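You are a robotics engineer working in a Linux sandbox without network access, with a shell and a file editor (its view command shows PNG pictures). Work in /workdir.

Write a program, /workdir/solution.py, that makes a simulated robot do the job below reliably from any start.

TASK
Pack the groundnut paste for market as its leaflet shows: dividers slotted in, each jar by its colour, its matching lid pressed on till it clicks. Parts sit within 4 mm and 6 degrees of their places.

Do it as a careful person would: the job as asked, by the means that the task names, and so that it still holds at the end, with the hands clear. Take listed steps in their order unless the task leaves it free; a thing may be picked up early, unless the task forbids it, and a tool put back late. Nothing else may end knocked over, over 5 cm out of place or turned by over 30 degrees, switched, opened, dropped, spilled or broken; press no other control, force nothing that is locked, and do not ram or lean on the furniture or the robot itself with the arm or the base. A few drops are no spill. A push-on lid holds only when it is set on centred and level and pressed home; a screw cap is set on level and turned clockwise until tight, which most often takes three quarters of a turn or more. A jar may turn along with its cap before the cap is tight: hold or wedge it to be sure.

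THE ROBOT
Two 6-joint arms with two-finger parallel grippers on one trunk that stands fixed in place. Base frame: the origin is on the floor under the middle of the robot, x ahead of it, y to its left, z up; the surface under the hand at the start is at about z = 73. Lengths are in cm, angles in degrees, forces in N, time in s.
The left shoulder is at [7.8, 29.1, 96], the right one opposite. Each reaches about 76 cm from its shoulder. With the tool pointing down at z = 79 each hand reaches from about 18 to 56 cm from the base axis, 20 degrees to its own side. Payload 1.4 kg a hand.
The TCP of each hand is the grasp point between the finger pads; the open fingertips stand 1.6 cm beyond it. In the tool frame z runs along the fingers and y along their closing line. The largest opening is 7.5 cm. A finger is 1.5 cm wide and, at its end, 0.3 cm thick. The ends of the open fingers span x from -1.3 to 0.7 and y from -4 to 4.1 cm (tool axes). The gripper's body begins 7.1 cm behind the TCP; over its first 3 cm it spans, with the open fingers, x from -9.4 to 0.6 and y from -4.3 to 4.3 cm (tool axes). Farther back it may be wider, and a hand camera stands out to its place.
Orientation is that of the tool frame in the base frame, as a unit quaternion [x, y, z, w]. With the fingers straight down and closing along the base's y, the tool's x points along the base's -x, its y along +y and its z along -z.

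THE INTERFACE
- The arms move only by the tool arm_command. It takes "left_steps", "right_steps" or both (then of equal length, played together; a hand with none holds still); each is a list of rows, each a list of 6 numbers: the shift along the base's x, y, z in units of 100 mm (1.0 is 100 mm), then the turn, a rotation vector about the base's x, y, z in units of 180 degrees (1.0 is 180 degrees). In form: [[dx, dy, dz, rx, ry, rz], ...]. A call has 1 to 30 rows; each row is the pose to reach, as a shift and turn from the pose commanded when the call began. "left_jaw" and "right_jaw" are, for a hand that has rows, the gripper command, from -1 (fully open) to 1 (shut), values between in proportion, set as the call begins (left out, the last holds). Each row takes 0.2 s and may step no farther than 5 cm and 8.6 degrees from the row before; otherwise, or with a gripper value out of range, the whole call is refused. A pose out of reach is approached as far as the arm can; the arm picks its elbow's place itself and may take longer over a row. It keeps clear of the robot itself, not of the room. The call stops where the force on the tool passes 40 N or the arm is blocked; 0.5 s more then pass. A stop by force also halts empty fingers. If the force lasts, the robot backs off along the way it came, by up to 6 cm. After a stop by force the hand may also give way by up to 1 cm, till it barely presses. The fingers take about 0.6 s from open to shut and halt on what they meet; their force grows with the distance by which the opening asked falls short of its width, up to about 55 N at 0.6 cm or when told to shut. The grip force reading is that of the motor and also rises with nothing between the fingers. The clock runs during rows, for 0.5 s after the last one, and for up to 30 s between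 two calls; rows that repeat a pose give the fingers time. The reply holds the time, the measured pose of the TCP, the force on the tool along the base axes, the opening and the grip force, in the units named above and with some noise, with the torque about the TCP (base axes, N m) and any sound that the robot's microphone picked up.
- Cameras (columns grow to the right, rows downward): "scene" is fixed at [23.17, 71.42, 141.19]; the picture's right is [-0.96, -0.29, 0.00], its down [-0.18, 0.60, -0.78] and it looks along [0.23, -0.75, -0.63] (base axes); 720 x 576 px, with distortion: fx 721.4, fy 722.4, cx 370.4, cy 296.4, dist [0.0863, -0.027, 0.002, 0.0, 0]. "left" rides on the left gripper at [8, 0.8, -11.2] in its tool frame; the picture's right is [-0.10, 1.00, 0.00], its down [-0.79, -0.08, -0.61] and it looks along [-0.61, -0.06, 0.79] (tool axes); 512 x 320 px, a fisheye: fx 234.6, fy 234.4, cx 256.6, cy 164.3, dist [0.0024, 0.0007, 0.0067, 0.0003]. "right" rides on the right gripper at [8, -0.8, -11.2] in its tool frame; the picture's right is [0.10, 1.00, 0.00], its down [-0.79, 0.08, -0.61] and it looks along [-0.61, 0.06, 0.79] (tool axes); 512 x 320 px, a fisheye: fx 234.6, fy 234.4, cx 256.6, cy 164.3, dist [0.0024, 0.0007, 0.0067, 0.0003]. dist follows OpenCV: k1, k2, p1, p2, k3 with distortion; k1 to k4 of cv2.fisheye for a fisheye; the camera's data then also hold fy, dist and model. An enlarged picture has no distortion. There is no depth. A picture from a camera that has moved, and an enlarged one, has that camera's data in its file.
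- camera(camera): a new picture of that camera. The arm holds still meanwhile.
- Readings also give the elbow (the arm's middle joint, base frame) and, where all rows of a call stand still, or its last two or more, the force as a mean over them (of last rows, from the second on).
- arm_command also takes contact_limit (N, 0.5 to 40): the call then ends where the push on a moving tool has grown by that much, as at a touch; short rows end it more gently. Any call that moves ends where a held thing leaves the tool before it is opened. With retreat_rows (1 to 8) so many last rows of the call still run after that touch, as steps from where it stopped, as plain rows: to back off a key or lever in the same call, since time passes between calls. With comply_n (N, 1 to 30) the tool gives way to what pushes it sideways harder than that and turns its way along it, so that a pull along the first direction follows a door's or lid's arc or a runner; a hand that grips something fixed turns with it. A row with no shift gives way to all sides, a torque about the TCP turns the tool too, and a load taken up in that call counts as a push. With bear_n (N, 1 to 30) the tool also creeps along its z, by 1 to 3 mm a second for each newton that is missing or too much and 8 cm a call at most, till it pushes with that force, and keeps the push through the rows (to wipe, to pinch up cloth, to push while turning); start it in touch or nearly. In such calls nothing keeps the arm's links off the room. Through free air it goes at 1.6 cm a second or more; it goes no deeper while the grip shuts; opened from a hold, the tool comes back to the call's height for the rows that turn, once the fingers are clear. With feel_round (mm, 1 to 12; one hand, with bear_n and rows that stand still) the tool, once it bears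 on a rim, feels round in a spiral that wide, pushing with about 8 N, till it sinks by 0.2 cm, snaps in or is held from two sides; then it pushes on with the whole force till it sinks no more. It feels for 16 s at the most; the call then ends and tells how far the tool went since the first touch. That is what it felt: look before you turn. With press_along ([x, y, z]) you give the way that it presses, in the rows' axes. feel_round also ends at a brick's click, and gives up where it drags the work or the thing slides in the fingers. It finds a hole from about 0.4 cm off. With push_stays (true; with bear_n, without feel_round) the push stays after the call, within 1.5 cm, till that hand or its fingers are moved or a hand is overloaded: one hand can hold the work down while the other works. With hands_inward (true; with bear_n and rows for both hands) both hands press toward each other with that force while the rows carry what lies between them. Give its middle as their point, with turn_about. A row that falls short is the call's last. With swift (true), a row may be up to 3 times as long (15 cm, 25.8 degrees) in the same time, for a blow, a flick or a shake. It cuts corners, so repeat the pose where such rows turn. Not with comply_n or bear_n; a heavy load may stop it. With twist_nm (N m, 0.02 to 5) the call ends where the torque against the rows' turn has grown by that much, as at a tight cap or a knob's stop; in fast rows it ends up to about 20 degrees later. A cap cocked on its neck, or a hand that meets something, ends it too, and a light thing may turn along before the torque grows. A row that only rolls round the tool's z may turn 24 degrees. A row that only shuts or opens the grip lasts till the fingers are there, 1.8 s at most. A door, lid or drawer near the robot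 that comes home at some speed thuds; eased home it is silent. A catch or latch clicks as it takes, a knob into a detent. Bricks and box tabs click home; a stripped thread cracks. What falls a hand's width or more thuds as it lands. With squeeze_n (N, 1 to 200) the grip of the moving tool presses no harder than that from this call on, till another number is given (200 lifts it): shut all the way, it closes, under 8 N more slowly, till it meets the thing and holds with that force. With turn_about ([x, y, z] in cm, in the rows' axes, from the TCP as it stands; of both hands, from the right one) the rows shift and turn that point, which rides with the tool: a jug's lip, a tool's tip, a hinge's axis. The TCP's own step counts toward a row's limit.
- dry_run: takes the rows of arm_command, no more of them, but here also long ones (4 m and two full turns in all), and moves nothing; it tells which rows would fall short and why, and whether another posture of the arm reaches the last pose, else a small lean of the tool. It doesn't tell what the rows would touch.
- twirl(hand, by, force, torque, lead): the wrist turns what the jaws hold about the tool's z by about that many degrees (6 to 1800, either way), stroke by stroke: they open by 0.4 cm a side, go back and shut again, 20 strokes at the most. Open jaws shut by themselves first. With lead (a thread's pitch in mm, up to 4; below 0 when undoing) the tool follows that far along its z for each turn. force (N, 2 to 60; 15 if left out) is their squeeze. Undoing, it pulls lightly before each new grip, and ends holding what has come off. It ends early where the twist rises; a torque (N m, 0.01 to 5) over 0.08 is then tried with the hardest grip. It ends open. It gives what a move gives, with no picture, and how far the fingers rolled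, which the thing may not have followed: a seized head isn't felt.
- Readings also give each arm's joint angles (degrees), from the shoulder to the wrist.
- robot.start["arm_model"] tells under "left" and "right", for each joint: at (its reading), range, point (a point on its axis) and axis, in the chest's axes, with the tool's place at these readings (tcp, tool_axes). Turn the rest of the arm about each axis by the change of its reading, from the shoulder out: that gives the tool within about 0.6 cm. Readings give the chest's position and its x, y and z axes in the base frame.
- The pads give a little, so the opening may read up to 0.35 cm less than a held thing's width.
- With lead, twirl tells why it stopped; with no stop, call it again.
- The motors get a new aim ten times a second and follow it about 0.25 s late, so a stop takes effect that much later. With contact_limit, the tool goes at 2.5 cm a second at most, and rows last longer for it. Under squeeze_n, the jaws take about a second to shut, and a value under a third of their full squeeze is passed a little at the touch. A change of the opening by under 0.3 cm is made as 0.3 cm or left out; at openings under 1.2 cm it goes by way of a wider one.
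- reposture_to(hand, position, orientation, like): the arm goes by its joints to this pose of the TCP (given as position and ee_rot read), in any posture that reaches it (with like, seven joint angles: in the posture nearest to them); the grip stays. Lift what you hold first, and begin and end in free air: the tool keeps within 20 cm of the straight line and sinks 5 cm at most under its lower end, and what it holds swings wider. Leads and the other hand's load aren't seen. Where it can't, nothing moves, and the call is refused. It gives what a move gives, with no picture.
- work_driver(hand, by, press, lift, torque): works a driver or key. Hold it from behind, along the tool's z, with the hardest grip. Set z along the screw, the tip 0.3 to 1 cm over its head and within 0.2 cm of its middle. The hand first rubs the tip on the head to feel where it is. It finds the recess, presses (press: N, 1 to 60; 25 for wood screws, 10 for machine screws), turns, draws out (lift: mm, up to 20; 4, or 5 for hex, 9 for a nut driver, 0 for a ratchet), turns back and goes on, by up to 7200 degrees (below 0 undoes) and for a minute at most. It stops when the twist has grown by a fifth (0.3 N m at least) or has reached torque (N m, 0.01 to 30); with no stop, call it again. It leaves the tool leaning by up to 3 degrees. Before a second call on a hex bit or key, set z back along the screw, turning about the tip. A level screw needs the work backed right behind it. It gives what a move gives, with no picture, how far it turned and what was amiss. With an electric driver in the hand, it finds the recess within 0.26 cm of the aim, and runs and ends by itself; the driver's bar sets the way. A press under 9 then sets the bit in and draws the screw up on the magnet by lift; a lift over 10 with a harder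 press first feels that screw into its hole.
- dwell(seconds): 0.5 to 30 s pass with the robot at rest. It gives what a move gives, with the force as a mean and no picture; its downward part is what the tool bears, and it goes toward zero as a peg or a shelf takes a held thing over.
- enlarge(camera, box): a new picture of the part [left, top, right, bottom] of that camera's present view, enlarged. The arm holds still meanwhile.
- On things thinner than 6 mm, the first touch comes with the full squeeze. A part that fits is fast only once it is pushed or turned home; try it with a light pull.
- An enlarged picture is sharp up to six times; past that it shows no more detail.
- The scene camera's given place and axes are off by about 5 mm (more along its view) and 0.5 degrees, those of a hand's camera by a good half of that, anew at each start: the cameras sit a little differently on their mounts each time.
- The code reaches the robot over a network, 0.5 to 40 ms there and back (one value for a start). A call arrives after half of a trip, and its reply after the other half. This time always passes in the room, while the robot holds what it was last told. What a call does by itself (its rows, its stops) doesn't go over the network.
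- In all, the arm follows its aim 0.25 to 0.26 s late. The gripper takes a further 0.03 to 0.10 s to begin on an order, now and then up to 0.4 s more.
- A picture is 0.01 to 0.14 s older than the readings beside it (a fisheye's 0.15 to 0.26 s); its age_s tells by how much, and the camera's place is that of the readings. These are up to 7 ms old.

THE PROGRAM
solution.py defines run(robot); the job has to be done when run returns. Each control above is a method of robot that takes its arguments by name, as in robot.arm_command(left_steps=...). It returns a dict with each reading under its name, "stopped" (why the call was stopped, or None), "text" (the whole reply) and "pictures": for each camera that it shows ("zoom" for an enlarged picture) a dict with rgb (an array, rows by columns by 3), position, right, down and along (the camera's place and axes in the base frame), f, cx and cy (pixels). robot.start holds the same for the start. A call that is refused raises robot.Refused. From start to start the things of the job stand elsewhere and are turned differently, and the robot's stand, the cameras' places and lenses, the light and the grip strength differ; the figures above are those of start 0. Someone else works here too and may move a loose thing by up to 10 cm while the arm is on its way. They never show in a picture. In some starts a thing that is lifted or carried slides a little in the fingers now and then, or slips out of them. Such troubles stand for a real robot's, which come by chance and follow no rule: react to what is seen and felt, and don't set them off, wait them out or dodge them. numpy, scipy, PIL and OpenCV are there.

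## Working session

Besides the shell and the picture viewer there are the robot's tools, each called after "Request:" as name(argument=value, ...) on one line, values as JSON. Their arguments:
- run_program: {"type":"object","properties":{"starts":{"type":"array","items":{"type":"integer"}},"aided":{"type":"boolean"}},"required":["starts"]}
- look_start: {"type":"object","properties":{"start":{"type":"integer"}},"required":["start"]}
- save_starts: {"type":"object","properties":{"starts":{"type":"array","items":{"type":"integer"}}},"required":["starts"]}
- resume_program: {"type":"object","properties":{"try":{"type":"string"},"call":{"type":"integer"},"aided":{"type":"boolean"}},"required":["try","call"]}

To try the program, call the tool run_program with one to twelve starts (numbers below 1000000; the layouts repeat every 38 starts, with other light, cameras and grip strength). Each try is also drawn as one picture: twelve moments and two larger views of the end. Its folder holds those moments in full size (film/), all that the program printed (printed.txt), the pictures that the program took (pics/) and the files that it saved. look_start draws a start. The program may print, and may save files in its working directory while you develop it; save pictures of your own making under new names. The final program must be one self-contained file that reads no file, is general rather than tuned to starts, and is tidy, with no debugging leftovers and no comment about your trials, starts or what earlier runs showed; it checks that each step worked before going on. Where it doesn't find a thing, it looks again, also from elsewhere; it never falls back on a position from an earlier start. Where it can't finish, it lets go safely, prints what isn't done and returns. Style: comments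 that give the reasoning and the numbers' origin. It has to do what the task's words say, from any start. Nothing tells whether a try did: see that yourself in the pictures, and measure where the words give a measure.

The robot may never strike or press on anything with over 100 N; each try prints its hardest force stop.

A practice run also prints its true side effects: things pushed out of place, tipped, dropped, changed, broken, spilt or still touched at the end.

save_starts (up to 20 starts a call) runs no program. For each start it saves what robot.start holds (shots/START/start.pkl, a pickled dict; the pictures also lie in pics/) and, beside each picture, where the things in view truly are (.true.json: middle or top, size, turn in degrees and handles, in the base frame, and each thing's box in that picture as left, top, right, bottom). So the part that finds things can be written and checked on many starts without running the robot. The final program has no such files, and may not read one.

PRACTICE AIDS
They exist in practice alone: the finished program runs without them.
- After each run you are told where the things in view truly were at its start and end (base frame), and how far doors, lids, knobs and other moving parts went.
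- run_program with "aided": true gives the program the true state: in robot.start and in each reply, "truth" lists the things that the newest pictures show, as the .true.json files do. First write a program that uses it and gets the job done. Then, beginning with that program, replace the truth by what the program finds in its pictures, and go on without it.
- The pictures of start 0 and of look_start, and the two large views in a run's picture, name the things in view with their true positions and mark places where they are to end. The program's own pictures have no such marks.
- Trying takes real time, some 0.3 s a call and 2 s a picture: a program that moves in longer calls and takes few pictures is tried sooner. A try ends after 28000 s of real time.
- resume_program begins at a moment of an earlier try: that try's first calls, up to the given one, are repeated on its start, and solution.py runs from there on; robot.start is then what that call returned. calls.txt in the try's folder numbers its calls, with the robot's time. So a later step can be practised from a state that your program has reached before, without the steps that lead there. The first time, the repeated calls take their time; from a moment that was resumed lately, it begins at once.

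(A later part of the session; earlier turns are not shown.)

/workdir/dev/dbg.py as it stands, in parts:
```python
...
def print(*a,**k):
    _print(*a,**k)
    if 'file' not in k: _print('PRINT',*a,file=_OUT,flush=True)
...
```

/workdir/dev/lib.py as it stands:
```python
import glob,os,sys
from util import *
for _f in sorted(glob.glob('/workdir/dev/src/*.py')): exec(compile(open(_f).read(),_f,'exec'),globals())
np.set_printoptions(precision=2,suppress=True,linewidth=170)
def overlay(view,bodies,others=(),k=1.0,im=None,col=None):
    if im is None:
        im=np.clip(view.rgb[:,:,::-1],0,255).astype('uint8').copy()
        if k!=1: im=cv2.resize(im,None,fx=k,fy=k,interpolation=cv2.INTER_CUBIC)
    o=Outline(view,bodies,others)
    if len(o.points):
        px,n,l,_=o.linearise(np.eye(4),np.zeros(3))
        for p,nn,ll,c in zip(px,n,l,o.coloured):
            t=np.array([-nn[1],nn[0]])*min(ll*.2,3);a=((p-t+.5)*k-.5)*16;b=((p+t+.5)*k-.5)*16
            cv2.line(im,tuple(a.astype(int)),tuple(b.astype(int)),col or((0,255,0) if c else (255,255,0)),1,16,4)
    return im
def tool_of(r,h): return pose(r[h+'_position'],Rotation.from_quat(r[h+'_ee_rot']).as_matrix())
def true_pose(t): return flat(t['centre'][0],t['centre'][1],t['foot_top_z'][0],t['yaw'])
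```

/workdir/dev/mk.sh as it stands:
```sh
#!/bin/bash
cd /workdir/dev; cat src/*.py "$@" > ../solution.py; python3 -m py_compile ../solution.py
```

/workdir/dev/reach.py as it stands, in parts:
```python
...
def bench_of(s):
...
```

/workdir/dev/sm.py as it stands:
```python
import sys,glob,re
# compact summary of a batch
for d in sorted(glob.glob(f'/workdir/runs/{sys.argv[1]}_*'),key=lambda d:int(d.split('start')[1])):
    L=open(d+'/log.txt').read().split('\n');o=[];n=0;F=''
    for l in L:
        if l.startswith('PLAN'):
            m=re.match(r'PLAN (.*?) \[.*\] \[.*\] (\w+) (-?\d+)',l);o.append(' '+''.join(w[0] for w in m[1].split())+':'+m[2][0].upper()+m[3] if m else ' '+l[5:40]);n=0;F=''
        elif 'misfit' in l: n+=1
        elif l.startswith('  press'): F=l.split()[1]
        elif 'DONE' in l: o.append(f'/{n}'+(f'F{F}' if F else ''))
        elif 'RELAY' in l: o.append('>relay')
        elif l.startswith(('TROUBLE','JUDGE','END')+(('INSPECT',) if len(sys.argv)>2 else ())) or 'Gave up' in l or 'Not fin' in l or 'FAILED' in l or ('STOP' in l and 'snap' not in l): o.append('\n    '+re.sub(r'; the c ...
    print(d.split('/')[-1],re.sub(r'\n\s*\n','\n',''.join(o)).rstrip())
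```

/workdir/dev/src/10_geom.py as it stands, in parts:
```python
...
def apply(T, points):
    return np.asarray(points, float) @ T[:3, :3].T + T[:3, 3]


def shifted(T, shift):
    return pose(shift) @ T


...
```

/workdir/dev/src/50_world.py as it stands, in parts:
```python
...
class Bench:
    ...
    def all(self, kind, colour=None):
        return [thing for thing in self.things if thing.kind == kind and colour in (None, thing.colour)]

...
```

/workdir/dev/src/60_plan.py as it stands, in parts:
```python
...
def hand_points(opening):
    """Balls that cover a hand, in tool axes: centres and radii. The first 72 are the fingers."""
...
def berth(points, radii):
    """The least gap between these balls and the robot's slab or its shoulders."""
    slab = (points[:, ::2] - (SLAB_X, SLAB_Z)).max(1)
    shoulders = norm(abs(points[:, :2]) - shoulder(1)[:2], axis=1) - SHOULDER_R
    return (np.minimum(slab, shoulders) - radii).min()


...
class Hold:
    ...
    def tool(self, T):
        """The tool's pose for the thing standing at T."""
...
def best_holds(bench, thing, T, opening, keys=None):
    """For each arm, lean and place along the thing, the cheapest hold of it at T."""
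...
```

```bash
cd /workdir/dev; ls -d ../runs/*_start22; python3 sm.py 037 | grep -A3 start22 | cut -c1-250;  python3 sm.py 038 | grep -A3 start22 | cut -c1-250; python3 sm.py 039 | grep -A3 start22 | cut -c1-250; cat > t_22.py <<'E'
from reach import *
import lib;lib.note=lambda *a:None
b=bench_of(22);b.zone=np.array([t.T[:2,3] for t in b.things])
t=min(b.all('lid'),key=lambda t:t.T[0,3]);print(t.T[:3,3])
pts,r=hand_points(7.5)
for dx in (0,-0.5,0.5,1):
  T=shifted(t.T,(dx,0,0))
  print(dx,[(k[0].name[0],k[1],round(h.heading),round(h.cost,1),round(berth(apply(h.tool(T),pts),r),1)) for k,h in best_holds(b,t,T,7.5).items()])
E
python3 t_22.py | sed 's/np.float64//g'
```

```text
../runs/038_start22
../runs/039_start22
../runs/040_start22
038_start22  sr:R12/0 ld:L12/8 sd:R12/6 sd:R12/6 rj:L19/5 rj:L19/5 rj:R12
    TROUBLE the red jar is not where it was take 1594 grip 1565 look 1548 sight 1069 call 267
    rj:R12
    TROUBLE the red jar is not where it was take 1594 grip 1565 look 1548 sight 1069 call 291
039_start22  sr:R12/0 ld:L12/9 sd:R12/6 sd:R12/6 rj:L19/5 rj:L19/5 rj:R12/6 yj:L19/5 yj:L19/5 yj:R19/5 rl:L19/4F20 rl:R12/4F20 rl:R19/4F27 yl:R19/4F20 yl:R12/4F27 yl:R-3
    TROUBLE the fingers closed to 0.0 cm on the yellow lid <genexpr> 2246 advance 2213 take 1612 grip 1600 call 641
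    yl:R-3
    SOUND/STOP  stopped in row 10 right hand: the force on the tool passed its limit at 40 N the readings are from after the stop 1304.6 call 653
[ 20.9 -29.   73. ]
0 []
-0.5 []
0.5 [('r', -3, -36, (9.2), (0.2))]
1 [('r', -3, 44, (5.5), (0.2))]
```

```bash
cd /workdir/dev; ./mk.sh dbg.py
```

```text
(no output)
```

Request:
run_program(starts=[26,18,37,22,2,15,24,25], aided=true)

```text
start 26: the program ran to its end; ended at 2296 s after 1143 calls; force stops 0; side effects: none; picture: runs/048_start26/film.png
truly, at the start (base frame, cm): market crate middle [61.5, 6.5, 75.3], turned -90.0 degrees; long divider middle [48.4, 5.7, 75.6], turned -97.0 degrees; short divider middle [40.1, 6.7, 75.6], turned -97.0 degrees; short divider middle [44.3, 6.2, 75.6], turned -97.0 degrees; smooth paste jar middle [75.5, 12.2, 76.1], turned -71.0 degrees; smooth paste jar middle [56.9, 29.6, 76.1], turned -80.0 degrees; smooth paste jar middle [41.1, 23.3, 76.1], turned 37.0 degrees; crunchy paste jar middle [70.9, 28.3, 76.1], turned 150.0 degrees; crunchy paste jar middle [60.4, 22.0, 76.1], turned 92.0 degrees; crunchy paste jar middle [40.4, 33.3, 76.1], turned 86.0 degrees; jar lid middle [70.6, -20.4, 73.8], turned -146.0 degrees; jar lid middle [63.0, -11.6, 73.8], turned -10.0 degrees; jar lid middle [45.0, -24.3, 73.8], turned 77.0 degrees; jar lid middle [75.0, -2.7, 73.8], turned 90.0 degrees; jar lid middle [56.7, -24.2, 73.8], turned 68.0 degrees; jar lid middle [50.5, -10.0, 73.8], turned -50.0 degrees
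truly, at the end (base frame, cm): market crate middle [56.5, 5.6, 75.3], turned -77.0 degrees; long divider middle [56.5, 5.5, 75.6], turned -77.0 degrees; short divider middle [57.3, 2.3, 75.6], turned -167.0 degrees; short divider middle [55.7, 8.8, 75.6], turned 13.0 degrees; smooth paste jar middle [54.9, -1.6, 76.9], turned -73.0 degrees; smooth paste jar middle [53.3, 4.8, 76.9], turned -107.0 degrees; smooth paste jar middle [51.8, 11.2, 76.9], turned 15.0 degrees; crunchy paste jar middle [61.2, 0.0, 76.9], turned 172.0 degrees; crunchy paste jar middle [58.1, 12.8, 76.9], turned 72.0 degrees; crunchy paste jar middle [59.7, 6.3, 76.9], turned -34.0 degrees; jar lid middle [51.8, 11.2, 79.6], turned -88.0 degrees; jar lid middle [53.3, 4.8, 79.6], turned 9.0 degrees; jar lid middle [54.9, -1.6, 79.6], turned 99.0 degrees; jar lid middle [59.7, 6.3, 79.6], turned 113.0 degrees; jar lid middle [61.2, 0.0, 79.6], turned -178.0 degrees; jar lid middle [58.1, 12.8, 79.6], turned -28.0 degrees
Trouble: the fingers closed to 4.58 cm on the yellow jar.
Trouble: the fingers closed to 4.58 cm on the yellow jar.
The crate is packed.

start 18: the program ran to its end; ended at 2035 s after 994 calls; force stops 0; side effects: none; picture: runs/048_start18/film.png
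truly, at the start (base frame, cm): market crate middle [54.6, 6.5, 75.3], turned -90.0 degrees; long divider middle [42.0, 1.2, 75.6], turned -71.0 degrees; short divider middle [34.1, -1.5, 75.6], turned -71.0 degrees; short divider middle [38.0, -0.2, 75.6], turned -71.0 degrees; smooth paste jar middle [68.3, 9.6, 76.1], turned 159.0 degrees; smooth paste jar middle [54.5, 31.9, 76.1], turned -85.0 degrees; smooth paste jar middle [38.3, 20.9, 76.1], turned -137.0 degrees; crunchy paste jar middle [63.5, 25.6, 76.1], turned -39.0 degrees; crunchy paste jar middle [50.9, 23.3, 76.1], turned -96.0 degrees; crunchy paste jar middle [39.4, 31.2, 76.1], turned 168.0 degrees; jar lid middle [74.8, -23.7, 73.8], turned 113.0 degrees; jar lid middle [68.5, -2.3, 73.8], turned -179.0 degrees; jar lid middle [38.1, -24.4, 73.8], turned -109.0 degrees; jar lid middle [61.7, -12.2, 73.8], turned -149.0 degrees; jar lid middle [58.9, -21.0, 73.8], turned -161.0 degrees; jar lid middle [40.6, -15.7, 73.8], turned 75.0 degrees
truly, at the end (base frame, cm): market crate middle [51.9, 7.9, 75.3], turned -91.0 degrees; long divider middle [51.9, 8.0, 75.6], turned -91.0 degrees; short divider middle [51.8, 4.7, 75.6], turned -1.0 degrees; short divider middle [51.9, 11.3, 75.6], turned -1.0 degrees; smooth paste jar middle [48.5, 1.4, 76.9], turned 142.0 degrees; smooth paste jar middle [48.3, 8.0, 76.9], turned -123.0 degrees; smooth paste jar middle [48.8, 14.6, 76.9], turned -170.0 degrees; crunchy paste jar middle [55.2, 7.8, 76.9], turned -93.0 degrees; crunchy paste jar middle [55.3, 14.7, 76.9], turned -139.0 degrees; crunchy paste jar middle [55.0, 1.2, 76.9], turned 38.0 degrees; jar lid middle [48.3, 8.1, 79.7], turned 180.0 degrees; jar lid middle [48.8, 14.6, 79.6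], turned -141.0 degrees; jar lid middle [48.5, 1.4, 79.6], turned -71.0 degrees; jar lid middle [55.0, 1.2, 79.6], turned -135.0 degrees; jar lid middle [55.3, 14.7, 79.6], turned -137.0 degrees; jar lid middle [55.2, 7.8, 79.6], turned 91.0 degrees
Trouble: the yellow lid needs another hold.
The crate is packed.

start 37: the program ran to its end; ended at 1528 s after 772 calls; force stops 0; side effects: none; picture: runs/048_start37/film.png
truly, at the start (base frame, cm): market crate middle [48.1, 5.8, 75.3], turned -86.0 degrees; long divider middle [34.8, 4.4, 75.6], turned -104.0 degrees; short divider middle [26.7, 6.4, 75.6], turned -104.0 degrees; short divider middle [30.7, 5.4, 75.6], turned -104.0 degrees; smooth paste jar middle [55.4, 24.6, 76.1], turned -101.0 degrees; smooth paste jar middle [47.1, 31.2, 76.1], turned 174.0 degrees; smooth paste jar middle [33.3, 22.7, 76.1], turned 70.0 degrees; crunchy paste jar middle [68.0, 36.2, 76.1], turned -71.0 degrees; crunchy paste jar middle [47.2, 22.2, 76.1], turned -96.0 degrees; crunchy paste jar middle [37.5, 31.6, 76.1], turned -60.0 degrees; jar lid middle [57.8, -23.7, 73.8], turned -148.0 degrees; jar lid middle [43.8, -12.8, 73.8], turned 34.0 degrees; jar lid middle [24.1, -8.2, 73.8], turned -8.0 degrees; jar lid middle [53.0, -13.4, 73.8], turned -79.0 degrees; jar lid middle [34.0, -22.2, 73.8], turned -48.0 degrees; jar lid middle [32.8, -12.0, 73.8], turned 0.0 degrees
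truly, at the end (base frame, cm): market crate middle [45.4, 6.7, 75.3], turned -86.0 degrees; long divider middle [45.5, 6.7, 75.6], turned -86.0 degrees; short divider middle [45.7, 3.4, 75.6], turned -176.0 degrees; short divider middle [45.3, 9.9, 75.6], turned 4.0 degrees; smooth paste jar middle [42.0, 6.4, 76.9], turned -135.0 degrees; smooth paste jar middle [42.4, 0.0, 76.9], turned 128.0 degrees; smooth paste jar middle [41.6, 13.0, 76.9], turned 45.0 degrees; crunchy paste jar middle [49.1, 0.3, 76.9], turned -120.0 degrees; crunchy paste jar middle [48.7, 7.0, 76.9], turned -112.0 degrees; crunchy paste jar middle [48.1, 13.6, 76.9], turned -107.0 degrees; jar lid middle [42.0, 6.4, 79.6], turned -109.0 degrees; jar lid middle [42.4, 0.0, 79.6], turned 68.0 degrees; jar lid middle [41.6, 13.0, 79.7], turned 22.0 degrees; jar lid middle [48.7, 7.0, 79.6], turned -59.0 degrees; jar lid middle [49.2, 0.3, 79.7], turned -21.0 degrees; jar lid middle [48.1, 13.6, 79.6], turned 27.0 degrees
Trouble: the left arm was stopped: out of reach.
The crate is packed.

start 22: the program ran to its end; ended at 1543 s after 749 calls; force stops 0; side effects: none; picture: runs/048_start22/film.png
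truly, at the start (base frame, cm): market crate middle [41.5, -3.5, 75.3], turned -90.0 degrees; long divider middle [26.8, -3.1, 75.6], turned -95.0 degrees; short divider middle [18.4, -2.5, 75.6], turned -95.0 degrees; short divider middle [22.6, -2.8, 75.6], turned -95.0 degrees; smooth paste jar middle [52.3, 13.4, 76.1], turned 12.0 degrees; smooth paste jar middle [41.8, 21.0, 76.1], turned -92.0 degrees; smooth paste jar middle [28.4, 14.3, 76.1], turned -180.0 degrees; crunchy paste jar middle [54.8, 21.4, 76.1], turned -102.0 degrees; crunchy paste jar middle [41.4, 13.6, 76.1], turned -94.0 degrees; crunchy paste jar middle [20.6, 10.8, 76.1], turned -115.0 degrees; jar lid middle [52.7, -26.1, 73.8], turned -122.0 degrees; jar lid middle [42.9, -20.0, 73.8], turned -25.0 degrees; jar lid middle [20.9, -29.0, 73.8], turned 84.0 degrees; jar lid middle [55.8, -5.1, 73.8], turned 108.0 degrees; jar lid middle [35.8, -30.4, 73.8], turned 48.0 degrees; jar lid middle [25.3, -19.3, 73.8], turned -10.0 degrees
truly, at the end (base frame, cm): market crate middle [39.6, -3.9, 75.3], turned -90.0 degrees; long divider middle [39.6, -3.9, 75.6], turned -90.0 degrees; short divider middle [39.6, -0.7, 75.6], turned 180.0 degrees; short divider middle [39.6, -7.2, 75.6], turned 180.0 degrees; smooth paste jar middle [36.3, -10.3, 76.9], turned -20.0 degrees; smooth paste jar middle [36.3, -3.7, 76.9], turned -129.0 degrees; smooth paste jar middle [36.4, 2.8, 76.9], turned 159.0 degrees; crunchy paste jar middle [42.9, -3.9, 76.9], turned -144.0 degrees; crunchy paste jar middle [42.9, 2.6, 76.9], turned -110.0 degrees; crunchy paste jar middle [43.0, -10.7, 76.9], turned -68.0 degrees; jar lid middle [36.3, -3.7, 79.6], turned -40.0 degrees; jar lid middle [36.4,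 2.8, 79.6], turned 7.0 degrees; jar lid middle [36.3, -10.3, 79.6], turned -157.0 degrees; jar lid middle [42.9, 2.6, 79.7], turned 143.0 degrees; jar lid middle [43.0, -10.7, 79.6], turned 103.0 degrees; jar lid middle [42.9, -3.9, 79.6], turned 36.0 degrees
The crate is packed.

start 2: the program ran to its end; ended at 1876 s after 926 calls; force stops 0; side effects: none; picture: runs/048_start2/film.png
truly, at the start (base frame, cm): market crate middle [55.8, -10.1, 75.3], turned -89.0 degrees; long divider middle [45.2, -8.3, 75.6], turned -89.0 degrees; short divider middle [36.8, -8.4, 75.6], turned -89.0 degrees; short divider middle [41.0, -8.3, 75.6], turned -89.0 degrees; smooth paste jar middle [67.3, 6.6, 76.1], turned -162.0 degrees; smooth paste jar middle [55.5, 17.1, 76.1], turned -84.0 degrees; smooth paste jar middle [42.0, 7.7, 76.1], turned -59.0 degrees; crunchy paste jar middle [69.7, 16.1, 76.1], turned -168.0 degrees; crunchy paste jar middle [58.8, 8.0, 76.1], turned -75.0 degrees; crunchy paste jar middle [46.4, 16.7, 76.1], turned -51.0 degrees; jar lid middle [68.7, -34.7, 73.8], turned 174.0 degrees; jar lid middle [55.8, -26.2, 73.8], turned -1.0 degrees; jar lid middle [40.5, -34.0, 73.8], turned -1.0 degrees; jar lid middle [68.9, -23.6, 73.8], turned -20.0 degrees; jar lid middle [58.6, -33.9, 73.8], turned 94.0 degrees; jar lid middle [38.6, -23.2, 73.8], turned 176.0 degrees
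truly, at the end (base frame, cm): market crate middle [48.5, -10.4, 75.3], turned -90.0 degrees; long divider middle [48.6, -10.4, 75.6], turned -90.0 degrees; short divider middle [48.6, -7.1, 75.6], turned 180.0 degrees; short divider middle [48.5, -13.7, 75.6], turned 180.0 degrees; smooth paste jar middle [45.2, -16.8, 76.9], turned 170.0 degrees; smooth paste jar middle [45.1, -3.7, 76.9], turned -136.0 degrees; smooth paste jar middle [45.2, -10.4, 76.9], turned -60.0 degrees; crunchy paste jar middle [51.9, -10.2, 76.9], turned 154.0 degrees; crunchy paste jar middle [51.8, -3.7, 76.9], turned -99.0 degrees; crunchy paste jar middle [52.0, -16.9, 76.9], turned -56.0 degrees; jar lid middle [45.2, -16.8, 79.6], turned -129.0 degrees; jar lid middle [45.2, -10.4, 79.6], turned 11.0 degrees; jar lid middle [45.1, -3.7, 79.6], turned 83.0 degrees; jar lid middle [51.8, -3.7, 79.6], turned -53.0 degrees; jar lid middle [51.9, -10.2, 79.6], turned 112.0 degrees; jar lid middle [52.0, -16.9, 79.6], turned -178.0 degrees
The crate is packed.

start 15: the program ran to its end; ended at 2270 s after 1203 calls; force stops 0; side effects: none; picture: runs/048_start15/film.png
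truly, at the start (base frame, cm): market crate middle [61.0, -0.6, 75.3], turned 174.0 degrees; long divider middle [41.5, 2.0, 75.6], turned -75.0 degrees; short divider middle [33.4, -0.2, 75.6], turned -75.0 degrees; short divider middle [37.5, 0.9, 75.6], turned -75.0 degrees; smooth paste jar middle [63.2, 16.4, 76.1], turned -128.0 degrees; smooth paste jar middle [53.9, 26.9, 76.1], turned -80.0 degrees; smooth paste jar middle [42.0, 18.5, 76.1], turned -86.0 degrees; crunchy paste jar middle [67.0, 28.1, 76.1], turned -33.0 degrees; crunchy paste jar middle [54.3, 16.0, 76.1], turned -101.0 degrees; crunchy paste jar middle [40.4, 27.0, 76.1], turned -73.0 degrees; jar lid middle [71.4, -28.6, 73.8], turned -129.0 degrees; jar lid middle [54.4, -20.0, 73.8], turned 23.0 degrees; jar lid middle [40.3, -25.1, 73.8], turned 40.0 degrees; jar lid middle [63.3, -19.9, 73.8], turned 12.0 degrees; jar lid middle [54.4, -29.8, 73.8], turned 14.0 degrees; jar lid middle [43.9, -12.6, 73.8], turned -3.0 degrees
truly, at the end (base frame, cm): market crate middle [54.5, 0.9, 75.3], turned 152.0 degrees; long divider middle [54.5, 0.9, 75.6], turned -28.0 degrees; short divider middle [57.4, -0.6, 75.6], turned -118.0 degrees; short divider middle [51.7, 2.4, 75.6], turned -118.0 degrees; smooth paste jar middle [61.4, 0.6, 76.9], turned -161.0 degrees; smooth paste jar middle [50.5, 6.8, 76.9], turned -72.0 degrees; smooth paste jar middle [56.1, 4.1, 76.9], turned -96.0 degrees; crunchy paste jar middle [53.2, -1.8, 76.9], turned -103.0 degrees; crunchy paste jar middle [47.3, 1.0, 76.9], turned -79.0 degrees; crunchy paste jar middle [58.7, -5.1, 76.9], turned -129.0 degrees; jar lid middle [37.8, -8.7, 73.8], turned -89.0 degrees; jar lid middle [54.4, -20.0, 73.8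], turned 23.0 degrees; jar lid middle [40.3, -25.1, 73.8], turned 40.0 degrees; jar lid middle [53.2, -1.8, 79.6], turned 33.0 degrees; jar lid middle [58.7, -5.1, 79.6], turned 130.0 degrees; jar lid middle [47.3, 1.0, 79.6], turned 54.0 degrees
Trouble: the red jar is not where it was.
Trouble: the crate is not where it was.
Trouble: the crate is not to be seen.
Trouble: the crate is not to be seen.
Trouble: the crate is not to be seen.
Trouble: the crate is not to be seen.
Trouble: the crate is not to be seen.
Trouble: the crate is not to be seen.
Trouble: the crate is not to be seen.
Trouble: the crate is not to be seen.
Trouble: the crate is not to be seen.
Trouble: the crate is not to be seen.
Trouble: the crate is not to be seen.
Gave up on the step of the yellow lids. Not done: yellow lids

start 24: the program ran to its end; ended at 1949 s after 981 calls; force stops 0; side effects: none; picture: runs/048_start24/film.png
truly, at the start (base frame, cm): market crate middle [59.5, 4.3, 75.3], turned 161.0 degrees; long divider middle [40.5, 7.9, 75.6], turned -79.0 degrees; short divider middle [32.2, 6.3, 75.6], turned -79.0 degrees; short divider middle [36.3, 7.1, 75.6], turned -79.0 degrees; smooth paste jar middle [65.6, 24.5, 76.1], turned -103.0 degrees; smooth paste jar middle [54.5, 31.9, 76.1], turned -85.0 degrees; smooth paste jar middle [42.6, 23.1, 76.1], turned -71.0 degrees; crunchy paste jar middle [66.3, 33.1, 76.1], turned -162.0 degrees; crunchy paste jar middle [54.3, 19.3, 76.1], turned -7.0 degrees; crunchy paste jar middle [44.1, 32.8, 76.1], turned -66.0 degrees; jar lid middle [77.4, -18.4, 73.8], turned -131.0 degrees; jar lid middle [52.5, -11.5, 73.8], turned -8.0 degrees; jar lid middle [46.5, -23.4, 73.8], turned 159.0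 degrees; jar lid middle [64.1, -13.2, 73.8], turned 42.0 degrees; jar lid middle [59.8, -22.2, 73.8], turned -21.0 degrees; jar lid middle [42.8, -11.1, 73.8], turned 100.0 degrees
truly, at the end (base frame, cm): market crate middle [54.8, 3.1, 75.3], turned 141.0 degrees; long divider middle [54.8, 3.1, 75.6], turned -39.0 degrees; short divider middle [57.4, 1.0, 75.6], turned -129.0 degrees; short divider middle [52.2, 5.3, 75.6], turned -129.0 degrees; smooth paste jar middle [61.9, 1.7, 76.9], turned -137.0 degrees; smooth paste jar middle [56.9, 5.6, 76.9], turned -121.0 degrees; smooth paste jar middle [51.8, 9.7, 76.9], turned -55.0 degrees; crunchy paste jar middle [58.0, -3.5, 76.9], turned 158.0 degrees; crunchy paste jar middle [47.6, 4.7, 76.9], turned 9.0 degrees; crunchy paste jar middle [52.8, 0.4, 76.9], turned -94.0 degrees; jar lid middle [61.9, 1.7, 79.6], turned -113.0 degrees; jar lid middle [56.9, 5.6, 79.6], turned 17.0 degrees; jar lid middle [51.8, 9.7, 79.6], turned -146.0 degrees; jar lid middle [58.0, -3.5, 79.6], turned 52.0 degrees; jar lid middle [52.8, 0.4, 79.6], turned 8.0 degrees; jar lid middle [47.6, 4.7, 79.6], turned 108.0 degrees
The crate is packed.

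start 25: the program ran to its end; ended at 1941 s after 948 calls; force stops 0; side effects: none; picture: runs/048_start25/film.png
truly, at the start (base frame, cm): market crate middle [58.7, -4.7, 75.3], turned -171.0 degrees; long divider middle [40.2, -3.1, 75.6], turned -82.0 degrees; short divider middle [31.9, -4.2, 75.6], turned -82.0 degrees; short divider middle [36.1, -3.6, 75.6], turned -82.0 degrees; smooth paste jar middle [69.5, 9.6, 76.1], turned -110.0 degrees; smooth paste jar middle [58.4, 22.9, 76.1], turned -174.0 degrees; smooth paste jar middle [37.5, 12.1, 76.1], turned -89.0 degrees; crunchy paste jar middle [70.0, 19.5, 76.1], turned 23.0 degrees; crunchy paste jar middle [47.4, 10.9, 76.1], turned -111.0 degrees; crunchy paste jar middle [57.8, 13.8, 76.1], turned -76.0 degrees; jar lid middle [63.7, -31.6, 73.8], turned 39.0 degrees; jar lid middle [57.0, -20.2, 73.8], turned 18.0 degrees; jar lid middle [35.6, -33.9, 73.8], turned 28.0 degrees; jar lid middle [66.7, -19.9, 73.8], turned 165.0 degrees; jar lid middle [49.0, -31.2, 73.8], turned 143.0 degrees; jar lid middle [40.9, -18.3, 73.8], turned -175.0 degrees
truly, at the end (base frame, cm): market crate middle [53.0, -1.9, 75.3], turned -147.0 degrees; long divider middle [53.1, -2.0, 75.6], turned -147.0 degrees; short divider middle [55.9, -0.1, 75.6], turned -57.0 degrees; short divider middle [50.3, -3.8, 75.6], turned -57.0 degrees; smooth paste jar middle [57.0, 4.7, 76.9], turned -110.0 degrees; smooth paste jar middle [51.2, 1.0, 76.9], turned 156.0 degrees; smooth paste jar middle [45.8, -3.0, 76.9], turned -68.0 degrees; crunchy paste jar middle [60.3, -1.2, 76.9], turned 12.0 degrees; crunchy paste jar middle [54.8, -4.8, 76.9], turned -165.0 degrees; crunchy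 paste jar middle [49.2, -8.4, 76.9], turned -71.0 degrees; jar lid middle [57.0, 4.7, 79.6], turned 84.0 degrees; jar lid middle [51.2, 1.0, 79.6], turned 51.0 degrees; jar lid middle [45.8, -3.0, 79.7], turned 24.0 degrees; jar lid middle [60.3, -1.2, 79.6], turned -166.0 degrees; jar lid middle [49.2, -8.4, 79.6], turned 143.0 degrees; jar lid middle [54.8, -4.8, 79.6], turned -164.0 degrees
Trouble: the yellow lid needs another hold.
The crate is packed.
```

```bash
cd /workdir/dev; python3 sm.py 048 | grep -v "crate is not to be seen" | cut -c1-260; grep -n "TROUBLE" ../runs/048_start15/log.txt | head -3 | cut -c1-220
```

```text
048_start2  sr:L12/0 sc:R12/0 ld:R19/9 sd:R12/12 sd:R12/5 rj:L32/5 rj:R37/5 rj:L53>relay rj:R26/5 yj:L49/5 yj:L19/5 yj:R19/6 rl:R41/4F20 rl:R19/4F20 rl:R19/4F20 yl:R41/4F20 yl:R12/5F20 yl:R19/4F20 f:R26/3 f:R19/4 f:R19/2 f:R12/3
    JUDGE 15  l1/-0 s1/-0 s0/-0 j2/0 j1/0 j0/0 j2/0 j1/0 j2/0 l2/-0 l0/-0 l1/-0 l1/-0 l2/-0 l2/-0
    END calls 926 clock 1875.5 real 1989 cpu 235
048_start15  sr:L12/0 sc:L19/0 ld:L19/6 sd:R32/7 sd:R26/5 rj:L12>relay rj:R32
    TROUBLE the red jar is not where it was take 1732 grip 1702 look 1677 sight 1121 call 251
    rj:R32/6 rj:L37/5 rj:L19/5 yj:L41/5 yj:L26/5 yj:L12/5 rl:R32/5F27 rl:R26/4F27 rl:R19/6 yl:R45
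    TROUBLE the crate is not where it was arrive 1892 lower 1904 look 1860 sight_crate 1098 call 701
    PRINT Gave up on the step of the yellow lids. Not done: yellow lids
    JUDGE 12  l0/-0 s1/-0 s1/-0 j5/0! j3/0 j3/0 j3/0 j2/0 j1/0 l3/-0 l1/-0 l2/-0
    END calls 1203 clock 2270.4 real 2623 cpu 441
048_start18  ld:L19/10 sd:L19/7 sd:L12/9 d:R51/0 rj:L32/8 rj:L19/5 rj:L26/5 yj:L49>relay yj:L19/5 yj:L19/6 yj:L19/6 rl:R19>relay rl:L19/4F20 rl:R32/4F20 rl:L26/9F20 yl:R53
    TROUBLE the yellow lid needs another hold <genexpr> 2537 advance 2500 take 1732 grip 1694 call 694
    d:R68/0 yl:R32/9F27 yl:R26/4F20 yl:R49>relay yl:L19/4F20 f:L19/3 f:L19/4 f:L19/2 f:L19/2
    JUDGE 15  l1/-0 s1/-0 s1/-0 j0/0 j3/0 j1/0 j0/0 j3/0 j1/0 l3/1 l1/-0 l0/-0 l1/-0 l3/-0 l0/-0
    END calls 994 clock 2034.9 real 2104 cpu 238
048_start22  sr:R12/0 ld:R12/6 sd:R12/6 sd:R12/6 d:L56/0 rj:L19/5 rj:R5/5 rj:L19/5 yj:R19/5 yj:L12/5 yj:L19/5 rl:R19/4F27 rl:L19/4F20 rl:R12/4F20 yl:R12/5F27 yl:R19/4F20 yl:R-3/5F27 f:R12/2
    JUDGE 15  l0/-0 s1/-0 s0/-0 j2/0 j2/0 j1/0 j0/0 j1/0 j2/0 l2/-0 l1/-0 l2/-0 l1/1 l2/-0 l0/-0
    END calls 749 clock 1543.5 real 1725 cpu 191
048_start24  sr:L12/0 sc:L19/0 ld:L19/6 sd:R32/5 sd:R26/5 d:R56/0 rj:L41/5 rj:L26/5 rj:L19/5 yj:L41/6 yj:L26/6 yj:L19/5 rl:R32/4F20 rl:R26/4F27 rl:L26/4F20 yl:R45/9F20 yl:R12>relay yl:R12>relay yl:L26/4F20 yl:L19/4F20 f:L41/3 f:L32/4 f:L19/2 f:R32/3 f:L26/2 f:
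    JUDGE 15  l0/-0 s0/-0 s1/-0 j2/0 j1/0 j1/0 j2/0 j0/0 j2/0 l2/-0 l1/-0 l1/-0 l2/-0 l2/-0 l0/-0
    END calls 981 clock 1948.8 real 2046 cpu 241
048_start25  sr:L12/0 sc:R19/0 sc:R12/0 ld:R26/12 sd:L32/18 sd:L26/14 rj:L41/9 rj:R32/6 rj:L32/5 yj:L45/5 yj:L19/5 yj:L19/6 rl:R41/4F20 rl:R26/4F20 rl:R12/4F20 yl:R32
    TROUBLE the yellow lid needs another hold <genexpr> 2537 advance 2500 take 1732 grip 1694 call 751
    yl:R45/9F20 yl:R26/4F20 yl:R19/4F20 f:L19/4
    JUDGE 15  l1/-0 s1/-0 s1/-0 j4/0 j1/0 j3/0 j1/0 j1/0 j2/0 l4/-0 l1/-0 l3/1 l1/-0 l2/-0 l1/-0
    END calls 948 clock 1941.2 real 2085 cpu 300
048_start26  sr:R12/0 sc:L26/0 ld:L26/13 sd:R32/9 sd:L26/6 d:L64/0 d:R56/0 rj:L57/5 rj:L37/5 rj:L26/5 yj:L45
    TROUBLE the fingers closed to 4.58 cm on the yellow jar <genexpr> 2537 advance 2500 take 1732 grip 1719 call 451
    yj:L45
    TROUBLE the fingers closed to 4.58 cm on the yellow jar <genexpr> 2537 advance 2500 take 1732 grip 1719 call 486
    yj:L53/5 yj:L26/5 yj:L19/5 rl:R41/4F20 rl:R45/9F27 rl:R12>relay rl:L26/4F20 yl:R26/9F20 yl:R32/4F27 yl:R45>relay yl:L19/4F20 f:L37/3 f:L32/3 f:R26/2 f:L26/2 f:L19/3 f:R41/5
    JUDGE 15  l1/-0 s1/-0 s1/-0 j1/0 j1/0 j1/0 j1/0 j1/0 j0/0 l1/-0 l1/-0 l1/-0 l0/-0 l1/-0 l1/-0
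    END calls 1143 clock 2295.9 real 2314 cpu 267
048_start37  ld:L12/6 sd:R19/5 sd:L12/6 rj:L37/5 rj:L19/5 rj:L19/5 yj:L19/6 yj:L19/5 yj:L19/5 rl:R19/4F27 rl:R26/4F27 rl:L12/5F20 yl:R12/5F20 yl:R19/4F20 yl:L12
    TROUBLE the left arm was stopped: out of reach grip 1701 ease 948 _p 2623 play 904 call 647
    yl:L-3/4F27 f:L19/2 f:L12/3
    JUDGE 15  l1/-0 s1/-0 s2/-0 j1/0 j2/0 j1/0 j1/0 j1/0 j2/0 l1/-0 l2/-0 l1/1 l1/-0 l1/1 l2/-0
    END calls 772 clock 1528.2 real 1696 cpu 180
142:TROUBLE the red jar is not where it was [('take', 1732), ('grip', 1702), ('look', 1677), ('sight', 1121)] call 251
462:TROUBLE the crate is not where it was [('arrive', 1892), ('lower', 1904), ('look', 1860), ('sight_crate', 1098)] call 701
475:TROUBLE the crate is not to be seen [('pack', 2536), ('recover', 2526), ('find_again', 1620), ('spot_crate', 1453)] call 744
```

```bash
cd /workdir/dev; sed -n '440,492p' ../runs/048_start15/log.txt | sed 's/  */ /g' | cut -c1-170; tail -32 ../runs/048_start25/log.txt | sed 's/  */ /g' | cut -c1-200 | grep -v "crate[012] score"; cat src/35_search.py
```

```text
 [274] held yellow lid score 0.53 n 36 z 1.7 [ 0. -1.59 0. 0.03 0.01 -0.01]
 [275] yellow jar score 0.54 n 99 z 2.5 [0. 0. 0. 0.14 0.13 0.01]
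 misfit [0.03 0.03 7.04 0.03 0.03 7.04] 3.0 TRUE [-0.08 -0.27 6.9 ] tilt 5 dz 0.7 EST [0.04 0.07 7.04] 681
 [276] crate0 score 0.83 n 87 z 1.1 [-0.19 -0.17 -0.12 0.05 0.02 0.14]
 [277] held yellow lid score 0.50 n 35 z 1.0 [ 0. -0.87 0. 0. -0.01 -0.03]
 [278] yellow jar score 0.49 n 95 z 0.4 [0. 0. 0. 0.02 0.02 0. ]
 misfit [-0.23 -0.08 4.53 -0.23 -0.08 4.53] 1.3 TRUE [-0.44 -0.46 4.4 ] tilt 3 dz 0.4 EST [-0.22 -0.07 4.53] 684
 [279] crate0 score 0.76 n 73 z 1.1 [-0.04 0.05 0.04 -0.07 0.03 0.17]
 [280] held yellow lid score 0.58 n 39 z 0.4 [ 0. -0.39 0. -0.01 0.01 0. ]
 misfit [-0.11 -0.14 2.03 -0.11 -0.14 2.03] 0.5 TRUE [-0.26 -0.36 2. ] tilt 1 dz 0.1 EST [-0.1 -0.14 2.03] 687
 [281] crate0 score 0.77 n 45 z 0.8 [-0.12 0.15 0.09 -0.05 -0.06 0.09]
 [282] held yellow lid score 0.54 n 33 z 0.7 [ 0. 2.09 0. -0.09 -0. 0.24]
 misfit [-0.33 -0.69 1.09 -0.33 -0.69 1.09] 0.6 TRUE [-0.56 -0.86 1.1 ] tilt 2 dz 0.3 EST [-0.34 -0.7 1.09] 690
 [283] crate0 score 0.68 n 55 z 0.7 [-0.03 -0.12 -0.37 0.02 0.06 0.04]
 [284] held yellow lid score 0.56 n 23 z 2.0 [ 0. 9.35 0. -0.06 -0.01 -0.37]
 misfit [0.17 0.18 1.19 0.17 0.18 1.19] 8.4 TRUE [-0.47 -0.82 0.9 ] tilt 12 dz 1.5 EST [0.11 0.08 1.18] 693
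 [285] crate0 score 0.61 n 42 z 1.5 [-0.06 -0.19 -0.1 0.12 -0.02 0.25]
 [286] held yellow lid score 0.68 n 29 z 1.4 [ 0. 5.98 0. -0.13 0. 0.31]
 [287] yellow jar score 0.37 n 46 z 1.3 [ 0. 0. 0. -0.39 -0.24 -0.01]
 misfit [-0.04 -0.17 3.21 -0.04 -0.17 3.21] 7.6 TRUE [-0.3 -0.5 3.1] tilt 10 dz 1.4 EST [-0.1 -0.25 3.2 ] 698
 [288] crate0 score 0.59 n 17 z 0.6 [-0.02 -0.11 0. 0.02 0.02 0.1 ]
PRINT Trouble: the crate is not where it was.
TROUBLE the crate is not where it was [('arrive', 1892), ('lower', 1904), ('look', 1860), ('sight_crate', 1098)] call 701
 [289] spot crate score 0.12 n 163 z 1.8 [-1.15 1.49 -2.98 0.88 -0.95 1.25]
 [290] spot crate score 0.12 n 150 z 4.0 [-2.55 2.87 -3.08 3.31 -3.08 2.2 ]
 [291] spot crate score 0.21 n 181 z 3.0 [ 2.13 -0.1 -5.34 0.9 0.32 3.2 ]
 [292] spot crate score 0.13 n 44 z 3.5 [ 0.88 0.94 2.15 3.09 -1.67 3.6 ]
 [293] spot crate score 0.15 n 98 z 2.2 [ 1.15 0.89 2.68 0.86 -0.95 -2.56]
 [294] spot crate score 0.12 n 109 z 1.9 [-1.92 0.03 -4.45 0.13 -0.54 0.88]
 [295] spot crate score 0.10 n 33 z 1.1 [0.2 0.59 0.4 1.46 0.02 0.46]
 [296] spot crate score 0.14 n 230 z 2.8 [ 0.68 -1.62 2.96 2.36 1.47 2.35]
 [297] spot crate score 0.26 n 307 z 3.3 [-3.28 3.34 -0.68 3.38 -0.52 0.54]
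 [298] spot crate score 0.14 n 243 z 2.2 [-0.85 -3.93 1.37 -0.97 0.45 0.81]
 [299] spot crate score 0.15 n 252 z 1.1 [-0.19 -1.52 0.81 0.7 0.62 -0.71]
PRINT Trouble: the crate is not to be seen.
TROUBLE the crate is not to be seen [('pack', 2536), ('recover', 2526), ('find_again', 1620), ('spot_crate', 1453)] call 744
 [300] spot crate score 0.11 n 146 z 1.7 [-0.91 1.25 -3.07 0.65 -0.97 1.29]
 [301] spot crate score 0.10 n 146 z 3.2 [-1.88 -0.26 1.39 3.46 -1.99 2.15]
 [302] spot crate score 0.21 n 191 z 3.2 [ 2.37 -1.38 -5.14 1. 0.43 3.23]
 [303] spot crate score 0.11 n 43 z 3.2 [ 1.04 0.15 2.06 2.88 -2.24 2.86]
 [304] spot crate score 0.12 n 96 z 2.3 [-0.89 2.02 -0.87 1.2 -0.74 2.73]
 [305] spot crate score 0.13 n 229 z 2.9 [ 0.6 -2.37 3.11 2.29 1.45 2.3 ]
 [306] spot crate score 0.24 n 297 z 4.1 [-1.56 6.96 -0.99 2.92 -0.72 0.45]
 [307] spot crate score 0.13 n 239 z 2.5 [-1.77 -3.7 2.11 -1.33 0.7 0.99]
 [308] spot crate score 0.14 n 241 z 1.1 [ 0.36 -1.44 0.66 0.52 0.93 -0.51]
PRINT Trouble: the crate is not to be seen.
TROUBLE the crate is not to be seen [('pack', 2536), ('recover', 2526), ('find_again', 1620), ('spot_crate', 1453)] call 792
 [309] spot crate score 0.10 n 162 z 2.3 [ 2.25 -1.77 -0.12 0.57 -1.33 2.32]
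 [310] spot crate score 0.22 n 197 z 2.8 [ 0.88 1.16 -5.26 1.02 0.5 2.86]
 [311] spot crate score 0.13 n 79 z 3.0 [-0.89 1.47 -3.61 -0.29 -3.69 -1.1 ]
 [312] spot crate score 0.14 n 104 z 2.1 [-0.38 2.27 0.26 1.66 -0.97 1.79]
 [313] spot crate score 0.12 n 104 z 2.9 [ 1.51 -0.7 -8. -0.04 -1.32 -0.36]
 [314] spot crate score 0.14 n 242 z 3.0 [ 0.24 -2.9 3.53 2.52 1.25 2.05]
 [392] lid of yellow jar with its lid score 0.59 n 135 z 1.0 [ 0. 0. 0. 0.12 -0.18 0.01]
INSPECT c[1 1 0][1 1] c[1 0 0][1 1] c[1 0 0][1 1] c[-2 -1 0][-3 -1] c[-3 -1 0][-4 0] c[0 2 0][0 3]
PLAN fix [51.59 2.59] [ 0. -3.3] left 19 0.0 -31 0.25228626868365944 call 901
 take miss [-0.02 0.16 0.23]
 grip 5.36
 misfit [-0.2 0.03 0. -0.2 0.03 0. ] 0.0 TRUE [-0.24 -0. 0. ] tilt 0 dz 0.0 EST [-0.2 0.03 0. ] 914
 misfit [-0.34 0.13 0.02 -0.34 0.13 0.02] 0.7 TRUE [-0.38 -0.03 0. ] tilt 0 dz 0.0 EST [-0.33 0.09 0.02] 918
 misfit [-0.01 0.19 0.01 -0.01 0.19 0.01] 0.6 TRUE [-0.04 0.11 0. ] tilt 0 dz 0.0 EST [-0.01 0.16 0.01] 922
 misfit [ 0. -0. 0.02 0. -0. 0.02] 0.5 TRUE [-0.07 -0.11 0. ] tilt 0 dz 0.0 EST [ 0.01 -0.03 0.02] 926
 [401] yellow jar with its lid score 0.64 n 96 z 0.6 [-0.02 -0.2 0. -0.01 -0.01 -0.08]
 DONE yellow jar with its lid [ 0.02 0. -0.06 0.02 0. -0.06] 1900.3
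 [405] lid of red jar with its lid score 0.77 n 63 z 0.6 [ 0. 0. 0. -0.04 -0.15 -0. ]
 [406] lid of red jar with its lid score 0.70 n 130 z 0.5 [ 0. 0. 0. -0.05 -0.09 -0.01]
 [407] lid of red jar with its lid score 0.68 n 130 z 0.6 [ 0. 0. 0. -0.09 -0.07 -0.01]
 [408] lid of yellow jar with its lid score 0.81 n 68 z 0.8 [0. 0. 0. 0.13 0.17 0. ]
 [409] lid of yellow jar with its lid score 0.72 n 117 z 0.5 [ 0. 0. 0. -0.11 0.07 -0. ]
 [410] lid of yellow jar with its lid score 0.58 n 138 z 1.0 [ 0. 0. 0. 0.13 -0.18 0.01]
INSPECT c[1 1 0][1 1] c[1 0 0][1 1] c[1 0 0][1 1] c[-2 -1 0][-3 -1] c[0 -1 0][-1 -1] c[0 2 0][0 3]
PRINT The crate is packed.
JUDGE 15 l1/-0 s1/-0 s1/-0 j4/0 j1/0 j3/0 j1/0 j1/0 j2/0 l4/-0 l1/-0 l3/1 l1/-0 l2/-0 l1/-0
END calls 948 clock 1941.2 real 2085 cpu 300


# ---------------------------------------------------------------------------
# Searching the whole bench for likely places, which a fit then has to confirm
# ---------------------------------------------------------------------------

GRID = 0.4
# All of the table that an arm can reach, and a little more.
GROUND = np.dstack(np.meshgrid(np.arange(10, 90, GRID), np.arange(-52, 52, GRID), [TABLE], indexing="ij"))


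def strip(first, last, y):
    return [(x, y) for x in np.arange(first, last + 0.01, GRID)]


def rings(*radii):
    return [radius * toward(a)[:2] for radius in radii for a in range(0, 360, 15)]


def signs(thing, *load):
    """What a thing looks like from above: (look, height, spots, the share of them that must look so)."""
    kind, colour = thing.kind, thing.colour
    if kind in ("lid", "capped"):
        return [(colour, thing.height, rings(0.8, 1.6, 2.3), 1.0), ("not " + colour, thing.height, rings(3.3), 0.7)]
    if kind == "jar":
        # Rays to the plane of the label's lower edge cross the label on the near side only.
        return [("grey", JAR_H, rings(0.7, 1.3, 1.8), 1.0), ("not grey", JAR_H, rings(2.7), 1.0),
                (colour, LABEL[0] + 0.3, rings(1.7, 2.4), 0.3)]
    if kind == "fallen":
        # Its lettered label, between the paste at both ends, seems to lie a little over its axis.
        top, across = thing.T[2, 3] - TABLE + JAR_R + 1, np.linspace(-1.6, 1.6, 5)
        return [(colour, top, [spot for y in across for spot in strip(-1.2, 1.2, y)], 0.8),
                ("not " + colour, top, [(x, y / 2) for x in (-2.8, 2.8) for y in across], 0.9)]
    if kind == "crate":
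        x, y = CRATE_X - 0.5, CRATE_Y - WALL / 2
        return [("near red", RIM, strip(-x, x, y), 1.0), ("near yellow", RIM, strip(-x, x, -y), 1.0),
                ("not near red", RIM, strip(-x - 4, -x - 2, y) + strip(x + 2, x + 4, y) + strip(-x, x, y - 3), 1.0),
                ("not near yellow", RIM, strip(-x, x, 3 - y) + strip(-x, x, -y - 5), 1.0)]
    if kind == "leaflet":
        edge = [(0, y) for y in np.arange(-LEAFLET_Y, LEAFLET_Y, GRID)]
        beyond = [(0.6, s * (LEAFLET_Y + y)) for s in (-1, 1) for y in (0.8, 1.2, 1.6)]
        return [("paper", 0.3, np.add(edge, (0.6, 0)), 1.0), ("not paper", 0, np.add(edge, (-0.6, 0)), 1.0),
                ("not paper", 0.3, beyond, 1.0)]
    # A rack shows by the top edges of the dividers in it.
    top, edges, beside = RACK_FLOOR + BOARD_H, [], []
    for divider in load:
        half, y = LENGTH[divider.kind] / 2 - 0.3, (inv(thing.T) @ divider.T)[1, 3]
        edges.append(("near pale", top, strip(-half, half, y), 1.0))
        beside += strip(-half, half, y + 1.4) + strip(-half, half, y - 1.4)
        edges.append(("not pale", top, [(s * (half + x), y) for s in (-1, 1) for x in (1.5, 3.0)], 0.7))
    return edges + [("not pale", top, beside, 0.45)]


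class Overview:
    """Lays a view onto level planes and slides the signs of a thing over them."""

    def __init__(self, view):
        self.view = view
        # Colours are judged against the table's, which takes out the light and the camera's cast.
        tone, pixels = features(view.rgb), view.project(GROUND[30:140:3, 40:220:3])
        ground = sample(tone, pixels[view.inside(pixels)])
        ground = ground[ground[:, 1] > 0.1]
        light, red, yellow = np.moveaxis(tone - (np.median(ground, 0) if len(ground) else 0), -1, 0)

        def over(value, low, high):
            return np.clip((value - low) / (high - low), 0, 1).astype(np.float32)

        # The limits lie halfway between the colours measured on the table and on each stuff.
        grey = over(-red, 0.07, 0.17) * over(-yellow, 0.03, 0.15)
        # In the robot's shadow a board is still a thin line that is lighter than what lies beside it.
        lighter = np.maximum(light, cv2.morphologyEx(light, cv2.MORPH_TOPHAT, np.ones((9, 9))) * 1.2)
        self.looks = {"red": over(red, 0.2, 0.4) * over(-yellow, -0.4, -0.2), "yellow": over(yellow, 0.35, 0.6),
                      "grey": grey, "paper": grey * over(light, 0.3, 0.6),
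                      "pale": over(lighter, 0.3, 0.55) * over(yellow, -0.15, -0.05) * over(-yellow, -0.7, -0.5)}

    def layer(self, look, height):
        pixels = self.view.project(GROUND + height * UP)
        words = look.split()
        layer = sample(self.looks[words[-1]], pixels) * self.view.inside(pixels)
        if "near" in words:
            layer = cv2.dilate(layer, np.ones((3, 3)))
        return 1 - layer if "not" in words else layer

    def propose(self, family):
        """The likeliest poses of the first of these things, best first, as (likeness, pose)."""
        kind = family[0].kind
        groups = [(self.layer(look, height), np.array(spots), share) for look, height, spots, share in signs(*family)]
        yaws = {"leaflet": range(-8, 9), "fallen": range(0, 180, 10)}.get(kind, (0,) if kind in ROUND else range(-180, 180, 4))
        best, best_yaw = np.zeros(GROUND.shape[:2], np.float32), np.zeros(GROUND.shape[:2])
        for yaw in yaws:
            likeness = 1.0
            for layer, spots, share in groups:
                cells = np.rint(spots @ turn(2, yaw)[:2, :2].T / GRID).astype(int)
                reach = abs(cells).max()
                kernel = np.zeros((2 * reach + 1,) * 2, np.float32)
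                np.add.at(kernel, tuple((cells + reach).T), 1 / len(cells))
                likeness = likeness * np.minimum(cv2.filter2D(layer, -1, kernel, borderType=cv2.BORDER_CONSTANT) / share, 1)
            best_yaw[likeness > best] = yaw
            best = np.maximum(best, likeness)
        found = []
        while len(found) < 6 and best.max() > 0.25:
            spot = GROUND.reshape(-1, 3)[best.argmax()]
            away = norm(GROUND - spot, axis=-1)
            # The middle of a flat peak.
            peak = GROUND[(away < 1.5) & (best > 0.95 * best.max())].mean(0)
            found.append((best.max(), flat(*peak[:2], family[0].T[2, 3], best_yaw.flat[best.argmax()])))
            best[away < 3.5] = 0
        return found
```

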